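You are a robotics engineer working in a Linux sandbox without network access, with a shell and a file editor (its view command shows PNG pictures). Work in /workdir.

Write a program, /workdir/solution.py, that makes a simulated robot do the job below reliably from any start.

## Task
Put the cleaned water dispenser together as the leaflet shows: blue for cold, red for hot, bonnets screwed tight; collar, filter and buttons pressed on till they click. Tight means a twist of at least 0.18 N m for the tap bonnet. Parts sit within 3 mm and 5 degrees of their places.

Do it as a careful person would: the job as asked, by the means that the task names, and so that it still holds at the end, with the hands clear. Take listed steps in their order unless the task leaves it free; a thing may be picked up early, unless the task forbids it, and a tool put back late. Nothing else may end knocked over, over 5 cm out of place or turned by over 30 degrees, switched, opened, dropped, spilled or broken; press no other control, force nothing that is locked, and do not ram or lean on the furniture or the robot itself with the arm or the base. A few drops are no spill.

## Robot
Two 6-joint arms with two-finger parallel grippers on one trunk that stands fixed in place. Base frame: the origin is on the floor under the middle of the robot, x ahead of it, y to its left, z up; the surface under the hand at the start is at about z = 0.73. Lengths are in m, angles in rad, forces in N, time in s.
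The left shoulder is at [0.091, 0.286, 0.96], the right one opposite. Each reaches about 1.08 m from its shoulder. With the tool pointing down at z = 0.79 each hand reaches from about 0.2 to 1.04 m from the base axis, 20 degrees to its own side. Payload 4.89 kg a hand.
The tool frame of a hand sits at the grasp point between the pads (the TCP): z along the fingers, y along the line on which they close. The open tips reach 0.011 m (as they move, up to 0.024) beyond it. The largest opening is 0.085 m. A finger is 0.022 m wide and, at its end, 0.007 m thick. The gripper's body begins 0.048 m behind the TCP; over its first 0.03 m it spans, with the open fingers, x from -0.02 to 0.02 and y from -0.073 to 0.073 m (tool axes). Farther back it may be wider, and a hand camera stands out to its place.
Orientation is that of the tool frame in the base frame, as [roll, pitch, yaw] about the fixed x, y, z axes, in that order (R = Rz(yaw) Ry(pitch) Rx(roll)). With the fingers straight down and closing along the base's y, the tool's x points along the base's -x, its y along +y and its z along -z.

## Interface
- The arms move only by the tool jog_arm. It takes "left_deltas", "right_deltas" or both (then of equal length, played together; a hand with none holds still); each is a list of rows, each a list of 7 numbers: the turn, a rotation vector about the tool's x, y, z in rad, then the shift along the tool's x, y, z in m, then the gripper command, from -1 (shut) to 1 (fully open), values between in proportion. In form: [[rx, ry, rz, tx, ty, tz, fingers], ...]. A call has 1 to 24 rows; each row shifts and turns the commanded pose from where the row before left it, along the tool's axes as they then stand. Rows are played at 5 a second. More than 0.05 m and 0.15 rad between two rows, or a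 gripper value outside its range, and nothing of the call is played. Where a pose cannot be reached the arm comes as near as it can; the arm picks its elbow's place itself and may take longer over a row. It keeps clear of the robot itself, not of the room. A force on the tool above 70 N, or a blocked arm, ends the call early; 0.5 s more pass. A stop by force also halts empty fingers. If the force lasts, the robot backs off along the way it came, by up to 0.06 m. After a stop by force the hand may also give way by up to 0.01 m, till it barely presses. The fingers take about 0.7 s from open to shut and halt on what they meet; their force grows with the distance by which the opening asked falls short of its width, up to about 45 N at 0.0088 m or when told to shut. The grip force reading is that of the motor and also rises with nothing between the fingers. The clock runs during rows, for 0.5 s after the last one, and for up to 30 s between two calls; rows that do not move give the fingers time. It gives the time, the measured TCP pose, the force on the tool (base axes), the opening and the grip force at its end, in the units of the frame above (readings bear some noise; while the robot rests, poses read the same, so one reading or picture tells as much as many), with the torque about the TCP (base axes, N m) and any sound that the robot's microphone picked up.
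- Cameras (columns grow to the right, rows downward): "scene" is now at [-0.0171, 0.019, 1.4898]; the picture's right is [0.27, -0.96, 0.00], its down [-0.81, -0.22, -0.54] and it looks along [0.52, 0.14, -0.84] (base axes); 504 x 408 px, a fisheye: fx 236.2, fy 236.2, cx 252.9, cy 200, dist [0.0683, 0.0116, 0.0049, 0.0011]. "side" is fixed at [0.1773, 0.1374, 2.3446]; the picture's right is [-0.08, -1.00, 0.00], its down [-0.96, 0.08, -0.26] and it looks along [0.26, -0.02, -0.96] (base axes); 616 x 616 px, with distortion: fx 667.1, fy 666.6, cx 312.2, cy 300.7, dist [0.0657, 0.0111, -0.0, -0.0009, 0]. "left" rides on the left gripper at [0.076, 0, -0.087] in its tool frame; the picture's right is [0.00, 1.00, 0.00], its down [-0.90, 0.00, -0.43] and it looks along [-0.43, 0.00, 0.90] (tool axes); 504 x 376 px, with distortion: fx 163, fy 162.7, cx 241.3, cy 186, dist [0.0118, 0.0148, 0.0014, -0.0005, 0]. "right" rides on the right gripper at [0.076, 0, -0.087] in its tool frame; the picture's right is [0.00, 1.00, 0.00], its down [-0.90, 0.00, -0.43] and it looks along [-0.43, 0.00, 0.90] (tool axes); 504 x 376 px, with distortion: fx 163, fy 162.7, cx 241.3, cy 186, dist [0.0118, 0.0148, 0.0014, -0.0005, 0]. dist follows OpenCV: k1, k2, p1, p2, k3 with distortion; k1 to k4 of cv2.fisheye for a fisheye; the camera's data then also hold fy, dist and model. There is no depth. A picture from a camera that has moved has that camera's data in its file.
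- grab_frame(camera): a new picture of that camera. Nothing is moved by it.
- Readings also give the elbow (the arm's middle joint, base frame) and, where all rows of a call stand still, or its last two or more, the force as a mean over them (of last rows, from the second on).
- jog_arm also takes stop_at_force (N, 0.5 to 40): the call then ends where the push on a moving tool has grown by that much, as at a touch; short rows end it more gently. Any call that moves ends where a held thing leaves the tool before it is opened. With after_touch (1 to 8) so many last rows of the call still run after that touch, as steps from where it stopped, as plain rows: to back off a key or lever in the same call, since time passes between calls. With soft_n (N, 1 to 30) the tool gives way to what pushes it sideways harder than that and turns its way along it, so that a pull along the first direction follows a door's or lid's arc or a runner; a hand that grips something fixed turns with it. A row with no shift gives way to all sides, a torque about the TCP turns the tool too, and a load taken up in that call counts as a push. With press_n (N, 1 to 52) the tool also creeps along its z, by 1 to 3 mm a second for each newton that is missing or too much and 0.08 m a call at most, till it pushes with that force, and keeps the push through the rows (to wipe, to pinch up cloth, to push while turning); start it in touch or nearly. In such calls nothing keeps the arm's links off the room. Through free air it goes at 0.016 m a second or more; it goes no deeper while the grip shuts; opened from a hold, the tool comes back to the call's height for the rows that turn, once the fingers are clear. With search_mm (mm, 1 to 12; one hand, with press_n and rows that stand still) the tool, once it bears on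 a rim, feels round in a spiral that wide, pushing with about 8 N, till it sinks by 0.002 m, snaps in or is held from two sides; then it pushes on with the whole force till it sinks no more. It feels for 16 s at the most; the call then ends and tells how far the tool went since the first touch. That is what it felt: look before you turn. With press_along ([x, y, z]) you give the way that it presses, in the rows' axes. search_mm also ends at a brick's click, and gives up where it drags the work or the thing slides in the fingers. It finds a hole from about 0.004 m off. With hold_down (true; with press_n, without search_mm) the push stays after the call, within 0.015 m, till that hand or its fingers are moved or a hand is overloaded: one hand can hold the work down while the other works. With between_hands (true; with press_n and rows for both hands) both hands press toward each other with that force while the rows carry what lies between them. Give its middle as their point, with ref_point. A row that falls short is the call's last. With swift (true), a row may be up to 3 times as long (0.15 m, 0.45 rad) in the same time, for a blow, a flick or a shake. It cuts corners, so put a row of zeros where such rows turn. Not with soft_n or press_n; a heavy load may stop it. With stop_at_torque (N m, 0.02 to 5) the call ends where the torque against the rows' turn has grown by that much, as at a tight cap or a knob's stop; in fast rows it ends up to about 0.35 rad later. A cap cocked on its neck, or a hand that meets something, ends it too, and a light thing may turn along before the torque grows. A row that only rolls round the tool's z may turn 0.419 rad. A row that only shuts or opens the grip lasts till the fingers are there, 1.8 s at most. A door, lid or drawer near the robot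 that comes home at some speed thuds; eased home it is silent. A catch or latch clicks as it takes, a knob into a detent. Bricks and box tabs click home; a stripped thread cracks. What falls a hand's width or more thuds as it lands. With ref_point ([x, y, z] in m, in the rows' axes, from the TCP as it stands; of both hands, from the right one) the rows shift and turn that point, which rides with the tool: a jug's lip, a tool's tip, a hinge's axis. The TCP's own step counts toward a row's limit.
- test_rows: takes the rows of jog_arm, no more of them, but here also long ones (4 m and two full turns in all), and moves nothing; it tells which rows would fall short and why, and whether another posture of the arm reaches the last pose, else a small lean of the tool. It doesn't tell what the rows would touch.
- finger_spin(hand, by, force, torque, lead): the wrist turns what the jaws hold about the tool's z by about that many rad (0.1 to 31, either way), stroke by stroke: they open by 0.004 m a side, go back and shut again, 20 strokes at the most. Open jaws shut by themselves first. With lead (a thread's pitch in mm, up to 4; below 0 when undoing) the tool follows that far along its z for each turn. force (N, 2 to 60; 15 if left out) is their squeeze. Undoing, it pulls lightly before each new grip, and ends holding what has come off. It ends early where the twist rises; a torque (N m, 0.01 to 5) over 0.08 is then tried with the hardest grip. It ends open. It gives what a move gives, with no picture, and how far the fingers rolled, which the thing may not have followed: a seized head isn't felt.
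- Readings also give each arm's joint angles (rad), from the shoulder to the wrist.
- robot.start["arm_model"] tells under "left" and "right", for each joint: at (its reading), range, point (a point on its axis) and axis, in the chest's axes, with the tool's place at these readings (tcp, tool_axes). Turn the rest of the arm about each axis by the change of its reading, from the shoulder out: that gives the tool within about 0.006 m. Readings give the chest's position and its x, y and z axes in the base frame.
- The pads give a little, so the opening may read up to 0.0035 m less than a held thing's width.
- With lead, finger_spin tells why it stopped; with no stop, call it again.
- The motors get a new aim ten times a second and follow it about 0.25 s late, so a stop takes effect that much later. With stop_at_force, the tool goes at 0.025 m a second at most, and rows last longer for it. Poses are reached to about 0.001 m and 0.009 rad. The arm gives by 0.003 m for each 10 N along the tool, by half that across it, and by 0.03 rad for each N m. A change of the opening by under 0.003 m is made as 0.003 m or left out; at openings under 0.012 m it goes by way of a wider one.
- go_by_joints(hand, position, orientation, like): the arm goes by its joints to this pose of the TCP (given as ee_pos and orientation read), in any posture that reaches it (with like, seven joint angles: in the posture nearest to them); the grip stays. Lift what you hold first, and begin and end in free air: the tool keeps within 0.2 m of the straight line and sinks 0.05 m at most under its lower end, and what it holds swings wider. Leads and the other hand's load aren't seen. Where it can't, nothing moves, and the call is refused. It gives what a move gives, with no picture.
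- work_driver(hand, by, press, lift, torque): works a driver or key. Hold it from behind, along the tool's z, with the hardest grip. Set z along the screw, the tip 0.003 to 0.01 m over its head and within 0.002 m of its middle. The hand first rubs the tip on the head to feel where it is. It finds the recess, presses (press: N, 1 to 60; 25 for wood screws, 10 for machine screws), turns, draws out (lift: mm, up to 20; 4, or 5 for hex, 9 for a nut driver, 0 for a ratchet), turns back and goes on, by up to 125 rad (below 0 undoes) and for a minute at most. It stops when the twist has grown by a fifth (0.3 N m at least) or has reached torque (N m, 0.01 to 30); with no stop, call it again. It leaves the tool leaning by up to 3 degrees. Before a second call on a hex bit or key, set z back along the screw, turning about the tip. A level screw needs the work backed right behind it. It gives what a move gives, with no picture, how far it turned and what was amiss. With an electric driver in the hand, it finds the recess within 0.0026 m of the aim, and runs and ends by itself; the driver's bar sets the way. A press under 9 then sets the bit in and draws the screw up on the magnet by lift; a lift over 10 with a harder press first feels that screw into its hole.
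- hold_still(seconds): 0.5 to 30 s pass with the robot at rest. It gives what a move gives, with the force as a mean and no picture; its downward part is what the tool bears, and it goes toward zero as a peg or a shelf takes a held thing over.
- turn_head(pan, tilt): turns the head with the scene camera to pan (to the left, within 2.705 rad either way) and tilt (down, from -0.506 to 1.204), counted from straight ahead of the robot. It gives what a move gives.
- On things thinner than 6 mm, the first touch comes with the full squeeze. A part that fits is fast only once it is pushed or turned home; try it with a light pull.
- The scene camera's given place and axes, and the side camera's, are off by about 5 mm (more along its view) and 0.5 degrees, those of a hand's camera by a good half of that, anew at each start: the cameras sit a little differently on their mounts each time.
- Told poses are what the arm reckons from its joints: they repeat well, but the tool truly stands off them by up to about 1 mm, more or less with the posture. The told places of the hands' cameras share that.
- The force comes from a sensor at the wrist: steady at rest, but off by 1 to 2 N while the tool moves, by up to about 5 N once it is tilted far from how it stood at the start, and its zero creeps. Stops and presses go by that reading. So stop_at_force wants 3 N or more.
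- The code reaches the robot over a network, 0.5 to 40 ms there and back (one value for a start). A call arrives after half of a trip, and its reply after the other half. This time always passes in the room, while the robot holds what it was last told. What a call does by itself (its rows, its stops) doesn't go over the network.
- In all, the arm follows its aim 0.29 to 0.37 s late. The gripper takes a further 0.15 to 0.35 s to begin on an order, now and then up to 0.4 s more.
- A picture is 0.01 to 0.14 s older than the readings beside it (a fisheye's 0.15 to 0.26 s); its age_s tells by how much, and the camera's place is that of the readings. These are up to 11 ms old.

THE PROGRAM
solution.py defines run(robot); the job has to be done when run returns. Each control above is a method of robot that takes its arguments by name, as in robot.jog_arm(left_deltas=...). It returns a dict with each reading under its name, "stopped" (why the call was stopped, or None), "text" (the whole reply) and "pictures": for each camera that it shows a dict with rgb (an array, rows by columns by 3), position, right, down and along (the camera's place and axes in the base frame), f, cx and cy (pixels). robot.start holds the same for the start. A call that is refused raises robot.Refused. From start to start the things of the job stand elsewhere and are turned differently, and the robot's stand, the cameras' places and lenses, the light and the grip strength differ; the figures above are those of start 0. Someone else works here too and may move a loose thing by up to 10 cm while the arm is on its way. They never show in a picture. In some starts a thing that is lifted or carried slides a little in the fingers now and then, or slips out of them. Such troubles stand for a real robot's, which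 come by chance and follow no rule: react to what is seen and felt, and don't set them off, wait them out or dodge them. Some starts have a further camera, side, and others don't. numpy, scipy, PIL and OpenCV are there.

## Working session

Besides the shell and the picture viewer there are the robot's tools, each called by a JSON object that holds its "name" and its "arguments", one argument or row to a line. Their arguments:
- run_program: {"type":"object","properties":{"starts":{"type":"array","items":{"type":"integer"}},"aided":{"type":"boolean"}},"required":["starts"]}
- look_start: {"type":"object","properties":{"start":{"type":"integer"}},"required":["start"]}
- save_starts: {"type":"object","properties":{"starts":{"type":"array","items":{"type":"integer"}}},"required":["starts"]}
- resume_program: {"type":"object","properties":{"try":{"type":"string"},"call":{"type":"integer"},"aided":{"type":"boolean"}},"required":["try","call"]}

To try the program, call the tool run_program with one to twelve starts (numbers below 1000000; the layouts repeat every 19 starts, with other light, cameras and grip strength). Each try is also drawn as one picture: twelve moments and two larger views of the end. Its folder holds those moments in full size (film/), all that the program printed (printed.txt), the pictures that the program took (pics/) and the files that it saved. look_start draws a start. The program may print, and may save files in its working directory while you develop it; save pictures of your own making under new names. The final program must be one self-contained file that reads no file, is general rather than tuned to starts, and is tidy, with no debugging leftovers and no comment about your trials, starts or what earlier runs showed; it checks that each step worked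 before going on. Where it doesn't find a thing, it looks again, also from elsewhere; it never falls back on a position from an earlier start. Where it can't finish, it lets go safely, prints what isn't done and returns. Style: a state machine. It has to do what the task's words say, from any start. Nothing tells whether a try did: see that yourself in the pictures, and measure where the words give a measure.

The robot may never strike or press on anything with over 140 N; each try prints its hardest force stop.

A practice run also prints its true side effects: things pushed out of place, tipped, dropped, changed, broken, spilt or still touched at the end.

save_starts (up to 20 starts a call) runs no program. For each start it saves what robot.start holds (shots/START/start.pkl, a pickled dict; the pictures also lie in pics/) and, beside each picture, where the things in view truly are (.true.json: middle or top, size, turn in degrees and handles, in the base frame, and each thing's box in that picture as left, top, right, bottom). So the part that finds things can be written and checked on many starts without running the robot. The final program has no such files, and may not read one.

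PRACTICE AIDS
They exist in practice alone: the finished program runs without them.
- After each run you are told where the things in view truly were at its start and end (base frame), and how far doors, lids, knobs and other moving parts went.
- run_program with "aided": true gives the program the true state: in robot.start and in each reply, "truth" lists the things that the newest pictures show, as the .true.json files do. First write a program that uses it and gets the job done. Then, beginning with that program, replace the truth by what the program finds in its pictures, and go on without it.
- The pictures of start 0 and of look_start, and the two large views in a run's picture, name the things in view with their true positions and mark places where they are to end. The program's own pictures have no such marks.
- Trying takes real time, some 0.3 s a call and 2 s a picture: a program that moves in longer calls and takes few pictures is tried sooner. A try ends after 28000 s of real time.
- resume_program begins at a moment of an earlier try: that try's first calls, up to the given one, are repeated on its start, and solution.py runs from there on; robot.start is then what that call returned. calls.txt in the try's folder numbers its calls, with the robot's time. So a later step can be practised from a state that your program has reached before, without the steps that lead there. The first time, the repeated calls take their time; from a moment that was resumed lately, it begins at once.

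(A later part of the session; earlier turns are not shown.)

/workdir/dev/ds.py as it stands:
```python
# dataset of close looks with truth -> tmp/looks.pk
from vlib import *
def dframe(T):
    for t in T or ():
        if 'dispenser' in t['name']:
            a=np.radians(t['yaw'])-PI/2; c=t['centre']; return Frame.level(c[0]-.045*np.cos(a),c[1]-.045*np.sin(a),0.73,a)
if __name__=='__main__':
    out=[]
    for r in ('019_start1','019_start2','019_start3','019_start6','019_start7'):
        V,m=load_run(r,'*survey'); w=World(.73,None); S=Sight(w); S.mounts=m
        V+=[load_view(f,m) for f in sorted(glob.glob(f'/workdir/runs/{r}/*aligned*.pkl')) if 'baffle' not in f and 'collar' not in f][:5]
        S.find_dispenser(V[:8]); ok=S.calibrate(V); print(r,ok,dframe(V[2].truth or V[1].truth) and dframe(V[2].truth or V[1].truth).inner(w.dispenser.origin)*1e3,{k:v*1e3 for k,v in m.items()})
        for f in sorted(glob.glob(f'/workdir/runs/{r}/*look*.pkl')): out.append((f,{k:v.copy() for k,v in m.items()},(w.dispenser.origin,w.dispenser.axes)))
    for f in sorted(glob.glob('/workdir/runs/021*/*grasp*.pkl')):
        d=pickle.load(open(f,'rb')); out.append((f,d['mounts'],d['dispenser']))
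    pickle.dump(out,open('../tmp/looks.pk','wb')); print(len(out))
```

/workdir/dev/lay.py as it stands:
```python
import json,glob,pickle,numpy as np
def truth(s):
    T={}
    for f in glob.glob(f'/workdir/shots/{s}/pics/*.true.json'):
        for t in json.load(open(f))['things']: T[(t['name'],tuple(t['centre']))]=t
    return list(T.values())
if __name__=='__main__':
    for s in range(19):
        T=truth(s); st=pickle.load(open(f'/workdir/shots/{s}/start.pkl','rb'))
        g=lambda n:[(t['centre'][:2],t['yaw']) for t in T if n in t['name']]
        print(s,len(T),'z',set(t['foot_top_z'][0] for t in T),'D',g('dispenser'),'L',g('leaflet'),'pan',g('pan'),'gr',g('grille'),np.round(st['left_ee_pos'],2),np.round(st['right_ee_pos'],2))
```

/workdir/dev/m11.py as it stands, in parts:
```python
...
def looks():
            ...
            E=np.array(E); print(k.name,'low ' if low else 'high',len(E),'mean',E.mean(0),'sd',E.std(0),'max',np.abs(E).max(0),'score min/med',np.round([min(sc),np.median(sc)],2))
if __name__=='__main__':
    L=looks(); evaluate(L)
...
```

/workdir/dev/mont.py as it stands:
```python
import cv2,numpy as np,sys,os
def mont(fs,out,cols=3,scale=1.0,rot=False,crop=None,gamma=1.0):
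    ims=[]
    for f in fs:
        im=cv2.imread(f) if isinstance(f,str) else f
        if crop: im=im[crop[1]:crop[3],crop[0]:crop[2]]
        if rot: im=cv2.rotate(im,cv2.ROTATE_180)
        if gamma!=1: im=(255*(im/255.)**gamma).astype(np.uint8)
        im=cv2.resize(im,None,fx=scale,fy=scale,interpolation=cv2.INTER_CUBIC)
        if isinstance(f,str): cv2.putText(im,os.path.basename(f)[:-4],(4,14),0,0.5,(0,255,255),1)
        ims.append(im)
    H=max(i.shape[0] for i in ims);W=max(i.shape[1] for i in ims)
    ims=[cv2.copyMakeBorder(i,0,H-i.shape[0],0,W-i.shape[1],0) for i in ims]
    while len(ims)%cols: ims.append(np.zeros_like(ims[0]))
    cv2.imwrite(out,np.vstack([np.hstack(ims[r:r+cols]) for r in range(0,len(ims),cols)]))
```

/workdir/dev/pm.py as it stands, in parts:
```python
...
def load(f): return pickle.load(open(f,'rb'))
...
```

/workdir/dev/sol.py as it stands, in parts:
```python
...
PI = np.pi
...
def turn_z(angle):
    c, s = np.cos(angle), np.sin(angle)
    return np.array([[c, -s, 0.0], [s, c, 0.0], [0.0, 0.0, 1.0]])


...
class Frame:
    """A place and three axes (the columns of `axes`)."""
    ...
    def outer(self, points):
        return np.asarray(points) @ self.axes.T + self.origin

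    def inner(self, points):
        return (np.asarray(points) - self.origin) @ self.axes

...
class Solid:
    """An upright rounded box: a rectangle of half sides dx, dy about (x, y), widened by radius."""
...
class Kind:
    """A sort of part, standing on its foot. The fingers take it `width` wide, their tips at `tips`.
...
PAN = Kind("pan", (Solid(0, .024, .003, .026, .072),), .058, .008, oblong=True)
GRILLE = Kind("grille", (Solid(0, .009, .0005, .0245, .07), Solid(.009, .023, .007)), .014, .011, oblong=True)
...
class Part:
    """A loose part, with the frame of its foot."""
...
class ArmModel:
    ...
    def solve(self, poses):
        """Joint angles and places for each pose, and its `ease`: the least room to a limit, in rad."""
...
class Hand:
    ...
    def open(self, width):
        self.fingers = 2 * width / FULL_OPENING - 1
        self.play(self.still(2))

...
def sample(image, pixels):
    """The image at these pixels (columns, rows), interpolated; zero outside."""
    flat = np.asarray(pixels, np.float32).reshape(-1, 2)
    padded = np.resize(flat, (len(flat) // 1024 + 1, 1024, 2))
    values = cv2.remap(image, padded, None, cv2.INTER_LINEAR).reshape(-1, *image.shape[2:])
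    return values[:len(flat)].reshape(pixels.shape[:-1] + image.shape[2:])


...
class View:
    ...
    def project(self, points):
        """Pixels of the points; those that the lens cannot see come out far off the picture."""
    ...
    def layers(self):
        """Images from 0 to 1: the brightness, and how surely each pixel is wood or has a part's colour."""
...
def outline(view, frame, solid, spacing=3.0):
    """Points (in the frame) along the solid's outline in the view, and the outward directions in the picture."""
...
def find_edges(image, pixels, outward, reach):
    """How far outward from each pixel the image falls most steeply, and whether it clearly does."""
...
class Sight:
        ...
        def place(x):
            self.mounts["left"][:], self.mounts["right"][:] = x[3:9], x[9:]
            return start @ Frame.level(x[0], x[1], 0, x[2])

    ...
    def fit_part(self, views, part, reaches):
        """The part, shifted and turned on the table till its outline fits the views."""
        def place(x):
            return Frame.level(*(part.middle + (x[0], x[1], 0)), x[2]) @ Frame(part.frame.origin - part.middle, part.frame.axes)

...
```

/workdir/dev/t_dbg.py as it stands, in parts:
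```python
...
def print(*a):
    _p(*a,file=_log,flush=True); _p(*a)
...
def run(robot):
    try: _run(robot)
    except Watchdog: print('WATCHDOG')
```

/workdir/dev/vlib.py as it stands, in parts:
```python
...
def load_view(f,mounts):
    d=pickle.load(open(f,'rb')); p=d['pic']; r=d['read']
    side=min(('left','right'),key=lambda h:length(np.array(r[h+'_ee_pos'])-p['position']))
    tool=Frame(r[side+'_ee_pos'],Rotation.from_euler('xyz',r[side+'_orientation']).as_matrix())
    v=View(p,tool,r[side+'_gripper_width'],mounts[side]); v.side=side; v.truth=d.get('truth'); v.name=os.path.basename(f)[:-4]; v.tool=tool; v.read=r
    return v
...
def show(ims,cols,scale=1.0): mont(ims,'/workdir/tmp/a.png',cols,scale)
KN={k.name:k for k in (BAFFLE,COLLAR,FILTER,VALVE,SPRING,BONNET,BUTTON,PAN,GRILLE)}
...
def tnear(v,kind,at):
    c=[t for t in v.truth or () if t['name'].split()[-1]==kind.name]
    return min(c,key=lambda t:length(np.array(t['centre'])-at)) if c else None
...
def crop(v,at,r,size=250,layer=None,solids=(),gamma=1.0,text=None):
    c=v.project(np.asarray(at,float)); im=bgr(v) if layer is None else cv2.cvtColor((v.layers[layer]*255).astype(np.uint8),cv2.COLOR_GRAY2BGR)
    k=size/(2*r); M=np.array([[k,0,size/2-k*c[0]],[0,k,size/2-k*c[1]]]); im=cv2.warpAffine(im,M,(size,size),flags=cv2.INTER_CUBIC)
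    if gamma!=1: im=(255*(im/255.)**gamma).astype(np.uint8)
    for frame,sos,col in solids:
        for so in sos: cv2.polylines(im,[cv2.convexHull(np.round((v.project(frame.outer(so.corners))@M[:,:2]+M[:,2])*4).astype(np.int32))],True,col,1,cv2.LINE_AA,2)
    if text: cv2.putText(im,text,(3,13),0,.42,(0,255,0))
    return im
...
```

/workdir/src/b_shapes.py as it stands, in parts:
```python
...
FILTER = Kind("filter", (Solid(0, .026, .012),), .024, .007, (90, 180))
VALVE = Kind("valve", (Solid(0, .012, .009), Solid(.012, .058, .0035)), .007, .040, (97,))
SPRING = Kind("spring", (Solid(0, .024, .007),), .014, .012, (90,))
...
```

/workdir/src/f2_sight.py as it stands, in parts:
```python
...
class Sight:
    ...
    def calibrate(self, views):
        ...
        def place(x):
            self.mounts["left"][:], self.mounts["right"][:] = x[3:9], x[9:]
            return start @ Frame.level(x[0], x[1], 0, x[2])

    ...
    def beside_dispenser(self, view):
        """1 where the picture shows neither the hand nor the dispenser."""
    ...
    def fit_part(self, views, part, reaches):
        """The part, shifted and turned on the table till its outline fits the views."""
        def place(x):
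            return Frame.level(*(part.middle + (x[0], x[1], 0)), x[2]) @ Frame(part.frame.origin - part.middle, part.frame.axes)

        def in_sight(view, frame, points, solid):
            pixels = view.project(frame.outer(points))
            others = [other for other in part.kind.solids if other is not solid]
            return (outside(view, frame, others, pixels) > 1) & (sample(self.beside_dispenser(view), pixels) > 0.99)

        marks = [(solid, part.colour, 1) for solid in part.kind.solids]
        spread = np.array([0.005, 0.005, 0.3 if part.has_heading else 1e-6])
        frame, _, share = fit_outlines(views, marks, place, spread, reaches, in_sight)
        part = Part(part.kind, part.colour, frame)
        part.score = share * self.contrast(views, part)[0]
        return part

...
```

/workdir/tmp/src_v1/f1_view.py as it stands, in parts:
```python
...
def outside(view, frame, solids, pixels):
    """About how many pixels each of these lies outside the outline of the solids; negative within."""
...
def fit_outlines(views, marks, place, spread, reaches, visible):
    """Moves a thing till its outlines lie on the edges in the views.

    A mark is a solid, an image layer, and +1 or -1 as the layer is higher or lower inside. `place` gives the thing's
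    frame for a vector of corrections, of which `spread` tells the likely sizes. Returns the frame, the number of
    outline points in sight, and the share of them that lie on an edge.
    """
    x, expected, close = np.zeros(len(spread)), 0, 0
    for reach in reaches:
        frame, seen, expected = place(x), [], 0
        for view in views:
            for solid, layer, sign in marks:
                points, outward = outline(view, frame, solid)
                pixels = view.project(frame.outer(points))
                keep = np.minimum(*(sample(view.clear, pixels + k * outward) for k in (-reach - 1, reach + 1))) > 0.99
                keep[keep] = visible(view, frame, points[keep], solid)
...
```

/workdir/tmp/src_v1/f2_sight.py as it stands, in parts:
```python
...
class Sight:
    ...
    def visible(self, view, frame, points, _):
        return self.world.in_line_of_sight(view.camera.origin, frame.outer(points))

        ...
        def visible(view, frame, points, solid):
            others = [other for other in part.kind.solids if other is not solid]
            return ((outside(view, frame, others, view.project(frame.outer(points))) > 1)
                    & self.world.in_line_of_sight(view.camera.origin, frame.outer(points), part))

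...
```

View /workdir/tmp/a.png

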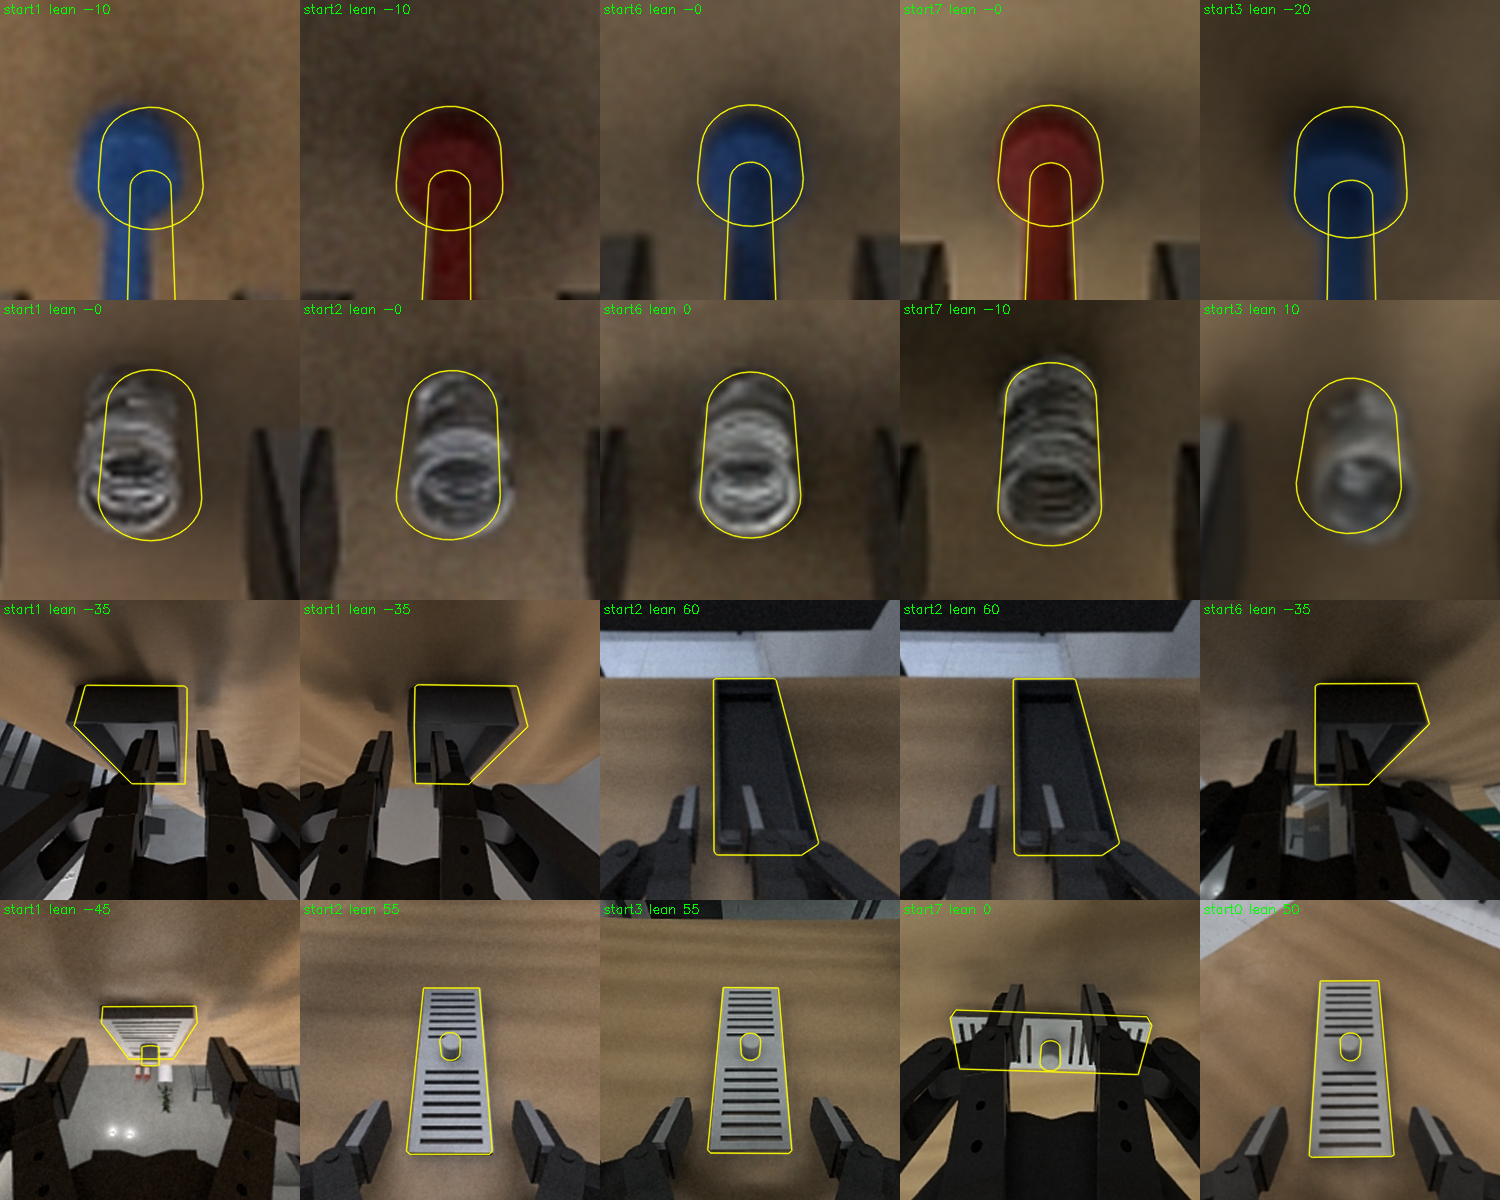

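```bash
cd /workdir/dev; cat > m12.py <<'E'
from m11 import *
L=looks()
import sol
def variant(bottom=True,grow=0.0):
    def fit_outlines(views, marks, place, spread, reaches, visible):
        spread=np.r_[spread,max(grow,1e-6)]
        x, expected, close = np.zeros(len(spread)), 0, 0
        for reach in reaches:
            frame, seen, expected = place(x), [], 0
            for view in views:
                for solid, layer, sign in marks:
                    points, outward = sol.outline(view, frame, solid)
                    pixels = view.project(frame.outer(points))
                    keep = np.minimum(*(sample(view.clear, pixels + k * outward) for k in (-reach - 1, reach + 1))) > 0.99
                    if not bottom and reach<3: keep&=frame.outer(points)[:,2]>.731
                    keep[keep] = visible(view, frame, points[keep], solid)
                    if keep.any():
                        offset, found = find_edges(view.layers[layer], pixels[keep], sign * outward[keep], reach)
                        edge = pixels[keep] + sign * offset[:, None] * outward[keep]
                        seen.append((view, points[keep][found], edge[found], outward[keep][found]))
                        expected += keep.sum()
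            groups = [(view, *(np.vstack(column) for column in zip(*(rest for v, *rest in seen if v is view))))
                      for view in dict.fromkeys(view for view, *_ in seen)]
            def misses(x):
                frame = place(x)
                return np.concatenate([np.sum((view.project(frame.outer(points)) - edge) * outward, 1)+x[-1]
                                       for view, points, edge, outward in groups] + [np.zeros(0)])
            for _ in range(3):
                miss = misses(x)
                slopes = np.stack([misses(x + step) - miss for step in np.diag(spread) / 100], -1) * 100
                weights = 1 / (1 + (miss / max(0.4, reach / 4)) ** 2)
                x = x - spread * np.linalg.solve((slopes.T * weights) @ slopes + np.eye(len(x)),(slopes.T * weights) @ miss + x / spread)
            close = np.sum(np.abs(misses(x)) < 1.0)
        return place(x), expected, close / max(expected, 1)
    sol.fit_outlines=fit_outlines
def errs():
    R=[]
    for v,S,p in L:
        q=Part(getattr(sol,p.kind.name.upper()),p.colour,Frame(p.frame.origin+(.001,-.001,0),p.frame.axes)); f=S.fit_part([v],q,(8,4,2,2))
        e=(f.middle-p.middle)@turn_z(v.tool.yaw+PI)*1e3*(1,-1,1); R.append((e[0],e[1],f.score))
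    return np.array(R)
key=np.array([v.run+v.side for v,_,_ in L]); kn=np.array([p.kind.name for _,_,p in L]); low=np.array([v.low for v,_,_ in L])
def report(tag):
    R=errs(); ref=np.isin(kn,['filter','button','collar','baffle','spring'])
    for k in set(key):
        m=(key==k)&ref
        if m.any(): R[key==k,:2]-=np.median(R[m,:2],0)
    print(tag); 
    for lo in (False,True): print('   ',' | '.join(f"{n[:3]} {np.median(R[m,0]):4.1f}±{R[m,0].std():.1f} s{np.quantile(R[m,2],.1):.2f}" for n in KN for m in [(kn==n)&(low==lo)]))
    return R
if __name__=='__main__':
    for b,g in ((True,0),(False,0),(True,.5),(False,.5)):
        variant(b,g); report(f'bottom {b} grow {g}')
    sol.VALVE=Kind("valve", (Solid(0, .012, .0085,taper=.002), Solid(.012, .058, .0035)), .007, .040, (97,))
    for b,g in ((True,0),(False,0),(True,.5),(False,.5)):
        variant(b,g); report(f'taper; bottom {b} grow {g}')
E
python m12.py
```

```text
bottom True grow 0
    baf  0.3±0.7 s0.93 | col  0.1±0.3 s0.63 | fil  0.4±0.6 s0.76 | val -0.9±0.7 s0.68 | spr -0.2±1.0 s0.53 | bon  0.3±1.0 s0.76 | but  0.1±0.9 s0.84 | pan  3.4±2.2 s0.58 | gri  0.3±1.1 s0.79
    baf  0.2±0.8 s0.68 | col -0.4±0.4 s0.49 | fil -0.1±0.7 s0.53 | val -1.6±0.7 s0.58 | spr -0.4±1.1 s0.29 | bon  0.4±1.1 s0.46 | but  0.4±1.5 s0.71 | pan  0.3±1.9 s0.27 | gri -0.5±0.9 s0.60
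bottom False grow 0
    baf  0.2±0.4 s0.93 | col -0.3±0.5 s0.63 | fil  0.5±0.5 s0.87 | val  0.5±0.9 s0.80 | spr -0.9±1.3 s0.56 | bon  0.9±1.2 s0.77 | but -0.0±0.9 s0.82 | pan  0.3±1.4 s0.60 | gri -0.4±1.2 s0.79
    baf -0.1±0.5 s0.68 | col -0.7±0.5 s0.49 | fil  1.4±0.5 s0.57 | val -0.4±0.8 s0.57 | spr -0.9±1.4 s0.34 | bon  0.6±1.2 s0.54 | but  0.4±1.6 s0.81 | pan -0.3±1.5 s0.37 | gri -0.8±0.9 s0.57
bottom True grow 0.5
    baf  0.7±0.6 s0.94 | col  0.1±0.6 s0.90 | fil -0.3±0.6 s0.90 | val -0.9±0.7 s0.72 | spr -0.4±1.0 s0.53 | bon  0.0±0.9 s0.76 | but -0.1±0.8 s0.80 | pan  3.7±2.9 s0.64 | gri -0.1±1.0 s0.81
    baf  0.8±0.7 s0.93 | col  0.3±0.6 s0.80 | fil  0.3±0.6 s0.87 | val -1.5±0.7 s0.68 | spr -0.6±1.2 s0.36 | bon  0.2±1.1 s0.46 | but  0.1±1.4 s0.81 | pan  1.1±1.9 s0.36 | gri -0.7±0.9 s0.62
bottom False grow 0.5
    baf  0.1±0.4 s0.94 | col -0.1±0.5 s0.90 | fil -0.0±0.5 s0.89 | val  0.0±0.8 s0.80 | spr -1.0±1.3 s0.56 | bon  0.3±1.0 s0.79 | but  0.1±0.9 s0.88 | pan -0.0±1.5 s0.69 | gri -1.0±1.2 s0.79
    baf  0.2±0.5 s0.93 | col  0.1±0.5 s0.80 | fil  0.3±0.5 s0.87 | val -0.9±0.9 s0.64 | spr -1.1±1.4 s0.38 | bon  0.1±1.0 s0.57 | but  0.2±1.5 s0.84 | pan  0.2±1.0 s0.46 | gri -1.4±1.0 s0.66
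taper; bottom True grow 0
    baf  0.3±0.7 s0.93 | col  0.1±0.3 s0.63 | fil  0.4±0.6 s0.76 | val  1.3±0.6 s0.82 | spr -0.2±1.0 s0.53 | bon  0.3±1.0 s0.76 | but  0.1±0.9 s0.84 | pan  3.4±2.2 s0.58 | gri  0.3±1.1 s0.79
    baf  0.2±0.8 s0.68 | col -0.4±0.4 s0.49 | fil -0.1±0.7 s0.53 | val  0.9±0.9 s0.55 | spr -0.4±1.1 s0.29 | bon  0.4±1.1 s0.46 | but  0.4±1.5 s0.71 | pan  0.3±1.9 s0.27 | gri -0.5±0.9 s0.60
taper; bottom False grow 0
    baf  0.2±0.4 s0.93 | col -0.3±0.5 s0.63 | fil  0.5±0.5 s0.87 | val  1.2±0.7 s0.76 | spr -0.9±1.3 s0.56 | bon  0.9±1.2 s0.77 | but -0.0±0.9 s0.82 | pan  0.3±1.4 s0.60 | gri -0.4±1.2 s0.79
    baf -0.1±0.5 s0.68 | col -0.7±0.5 s0.49 | fil  1.4±0.5 s0.57 | val  1.3±1.0 s0.56 | spr -0.9±1.4 s0.34 | bon  0.6±1.2 s0.54 | but  0.4±1.6 s0.81 | pan -0.3±1.5 s0.37 | gri -0.8±0.9 s0.57
taper; bottom True grow 0.5
    baf  0.7±0.6 s0.94 | col  0.1±0.6 s0.90 | fil -0.3±0.6 s0.90 | val  1.1±0.7 s0.83 | spr -0.4±1.0 s0.53 | bon  0.0±0.9 s0.76 | but -0.1±0.8 s0.80 | pan  3.7±2.9 s0.64 | gri -0.1±1.0 s0.81
    baf  0.8±0.7 s0.93 | col  0.3±0.6 s0.80 | fil  0.3±0.6 s0.87 | val  1.3±0.8 s0.58 | spr -0.6±1.2 s0.36 | bon  0.2±1.1 s0.46 | but  0.1±1.4 s0.81 | pan  1.1±1.9 s0.36 | gri -0.7±0.9 s0.62
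taper; bottom False grow 0.5
    baf  0.1±0.4 s0.94 | col -0.1±0.5 s0.90 | fil -0.0±0.5 s0.89 | val  0.9±0.7 s0.78 | spr -1.0±1.3 s0.56 | bon  0.3±1.0 s0.79 | but  0.1±0.9 s0.88 | pan -0.0±1.5 s0.69 | gri -1.0±1.2 s0.79
    baf  0.2±0.5 s0.93 | col  0.1±0.5 s0.80 | fil  0.3±0.5 s0.87 | val  1.0±0.9 s0.60 | spr -1.1±1.4 s0.38 | bon  0.1±1.0 s0.57 | but  0.2±1.5 s0.84 | pan  0.2±1.0 s0.46 | gri -1.4±1.0 s0.66
```

```bash
cd /workdir; python - <<'E'
import re
def sub(f,a,b,n=1):
    s=open(f).read(); assert s.count(a)>=1,(f,a); assert n!=1 or s.count(a)==1,(f,a,s.count(a)); open(f,'w').write(s.replace(a,b))
f='src/f1_view.py'
sub(f,'''def fit_outlines(views, marks, place, spread, reaches, visible):''','''def fit_outlines(views, marks, place, spread, reaches, visible, bleed=1e-6):''')
sub(f,'''frame for a vector of corrections, of which `spread` tells the likely sizes. Returns the frame, the number of
    outline points in sight, and the share of them that lie on an edge.
    """
''','''frame for a vector of corrections, of which `spread` tells the likely sizes. All edges may lie about `bleed` pixels
    too far in or out. Returns the frame, the number of outline points in sight, and the share of them on an edge.
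    """
    spread = np.r_[spread, bleed]
''')
sub(f,'''- edge) * outward, 1)
''','''- edge) * outward, 1) + x[-1]
''')
f='src/f2_sight.py'
sub(f,"x[3:9], x[9:]","x[3:9], x[9:15]")
sub(f,'''            return (outside(view, frame, others, pixels) > 1) & (sample(self.beside_dispenser(view), pixels) > 0.99)
''','''            in_own_shadow = (part.colour == "dark") & (frame.outer(points)[:, 2] < self.world.table + 0.001)
            return (outside(view, frame, others, pixels) > 1) & (sample(self.beside_dispenser(view), pixels) > 0.99) & ~in_own_shadow
''')
sub(f,"fit_outlines(views, marks, place, spread, reaches, in_sight)\n        part","fit_outlines(views, marks, place, spread, reaches, in_sight, bleed=0.5)\n        part")
sub('src/b_shapes.py',"Solid(0, .012, .009), Solid(.012","Solid(0, .012, .009, taper=.0012), Solid(.012")
E
cat > dev/ed.py <<'E'
def sub(f,a,b):
    f='/workdir/src/'+f if '/' not in f else f
    s=open(f).read(); assert s.count(a)==1,(f,a,s.count(a)); open(f,'w').write(s.replace(a,b))
def between(f,a,b,new):
    f='/workdir/src/'+f if '/' not in f else f
    s=open(f).read(); assert s.count(a)==1,(f,a,s.count(a)); i=s.index(a); j=s.index(b,i+1) if b else len(s); open(f,'w').write(s[:i]+new+s[j:])
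E
python dev/build.py dev/t_dbg.py; cd dev; cat > m13.py <<'E'
from m12 import *
report('now')
ims=[]
def face(v,p,z):
    g=np.mgrid[-20:20.1:.5,-20:20.1:.5].transpose(1,2,0)*1e-3
    ax=turn_z(v.tool.yaw); pts=p.frame.outer((0,0,z))+g@ax.T[:2]
    return sample(v.rgb,v.project(pts))
for n in ('bonnet','button','filter'):
    rows=[]
    for v,S,p in L:
        if p.kind.name==n and not v.low:
            f=S.fit_part([v],p,(8,4,2,2)); im=face(v,f,p.kind.height)[...,::-1]; im=cv2.resize((255*(im/255)**.6).astype(np.uint8),(130,130),interpolation=cv2.INTER_CUBIC)
            cv2.putText(im,f"{v.run[9:]} {v.t['tilt']} l{v.lean:.0f}",(2,12),0,.4,(0,255,0)); ims.append(im)
for v,S,p in L:
    if p.kind.name in('bonnet','button') and v.low:
        f=S.fit_part([v],p,(8,4,2,2)); im=face(v,f,p.kind.height)[...,::-1]; im=cv2.resize((255*(im/255)**.6).astype(np.uint8),(130,130),interpolation=cv2.INTER_CUBIC)
        cv2.putText(im,f"L{v.run[9:]} {v.t['tilt']} l{v.lean:.0f}",(2,12),0,.4,(0,255,0)); ims.append(im)
show(ims,11)
E
python m13.py
```

```text
now
    baf  0.7±0.6 s0.94 | col  0.1±0.6 s0.90 | fil -0.3±0.6 s0.90 | val  0.1±0.7 s0.80 | spr -0.4±1.0 s0.53 | bon  0.4±1.0 s0.79 | but -0.1±0.8 s0.80 | pan  0.5±1.5 s0.69 | gri -0.1±1.0 s0.81
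    baf  0.8±0.7 s0.93 | col  0.3±0.6 s0.80 | fil  0.3±0.6 s0.87 | val -0.5±0.7 s0.70 | spr -0.6±1.2 s0.36 | bon  0.7±1.0 s0.56 | but  0.1±1.4 s0.81 | pan  0.5±1.0 s0.56 | gri -0.7±0.9 s0.62
```

View /workdir/tmp/a.png

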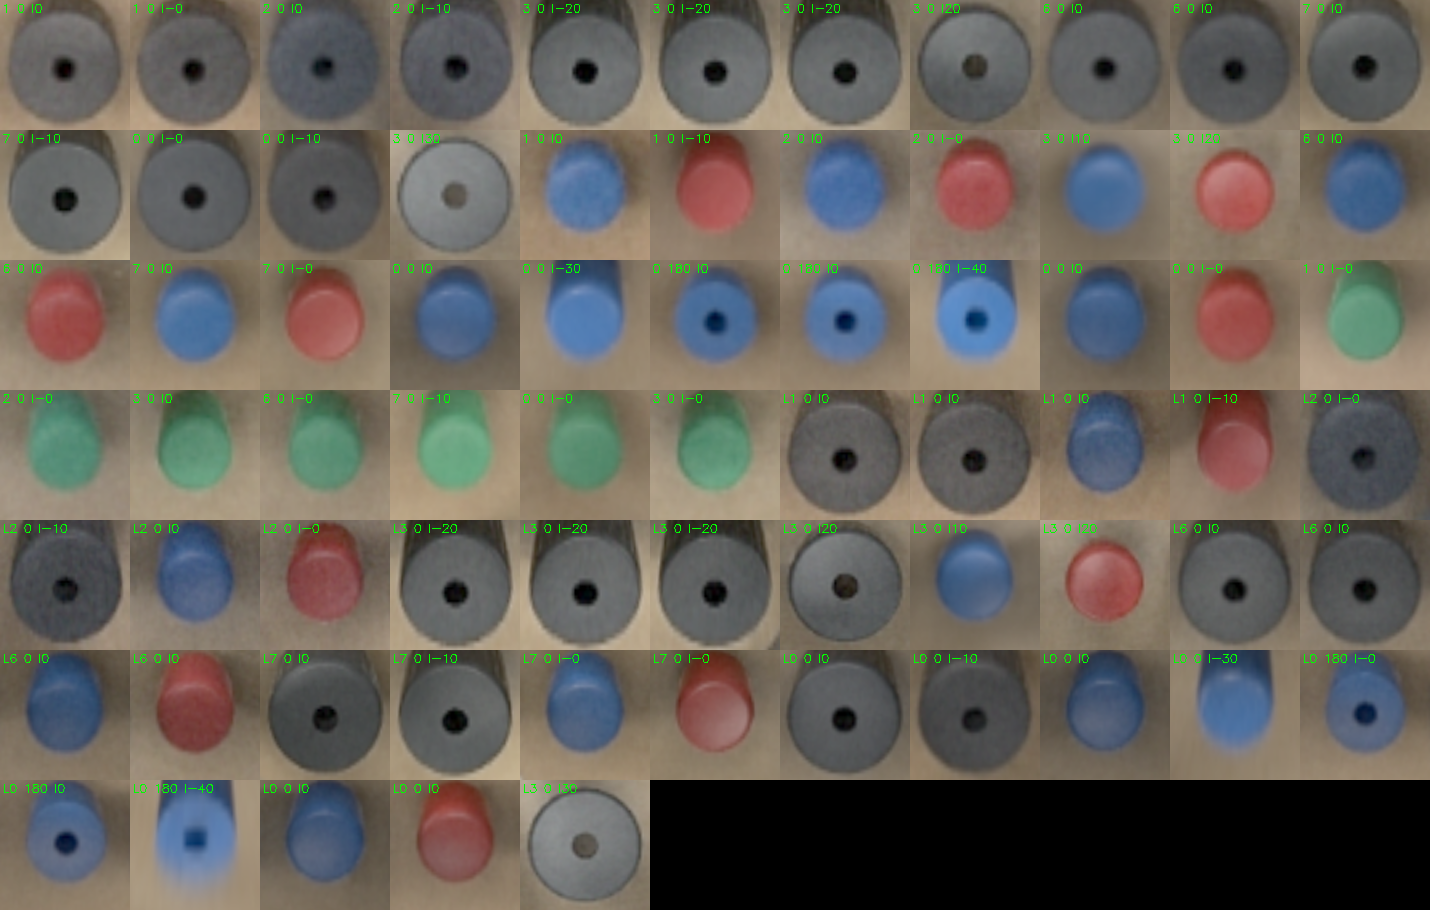

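```bash
cd /workdir/dev; cat > m14.py <<'E'
from vlib import *
from ds import dframe
M={}
for f,m,D in pickle.load(open('../tmp/looks.pk','rb')): M[f.split('/')[-2]]=m,Frame(*D)
ims=[]
for r in M:
    for f in sorted(glob.glob(f'../runs/{r}/*_left_grille.pkl')+glob.glob(f'../runs/{r}/*_done_grille.pkl')+glob.glob(f'../runs/{r}/*_done_pan.pkl')):
        v=load_view(f,M[r][0]); D=M[r][1]; t=tnear(v,GRILLE if 'grille' in f else PAN,D.origin)
        ims.append(crop(v,D.outer((.145,0,.02)),110,375,gamma=.7,text=f"{r[9:]} {v.name[4:]} {t and np.round(D.inner(t['centre'])*1e3)} {t and t['tilt']}"))
show(ims,4)
E
python m14.py
```

```text
(no output)
```

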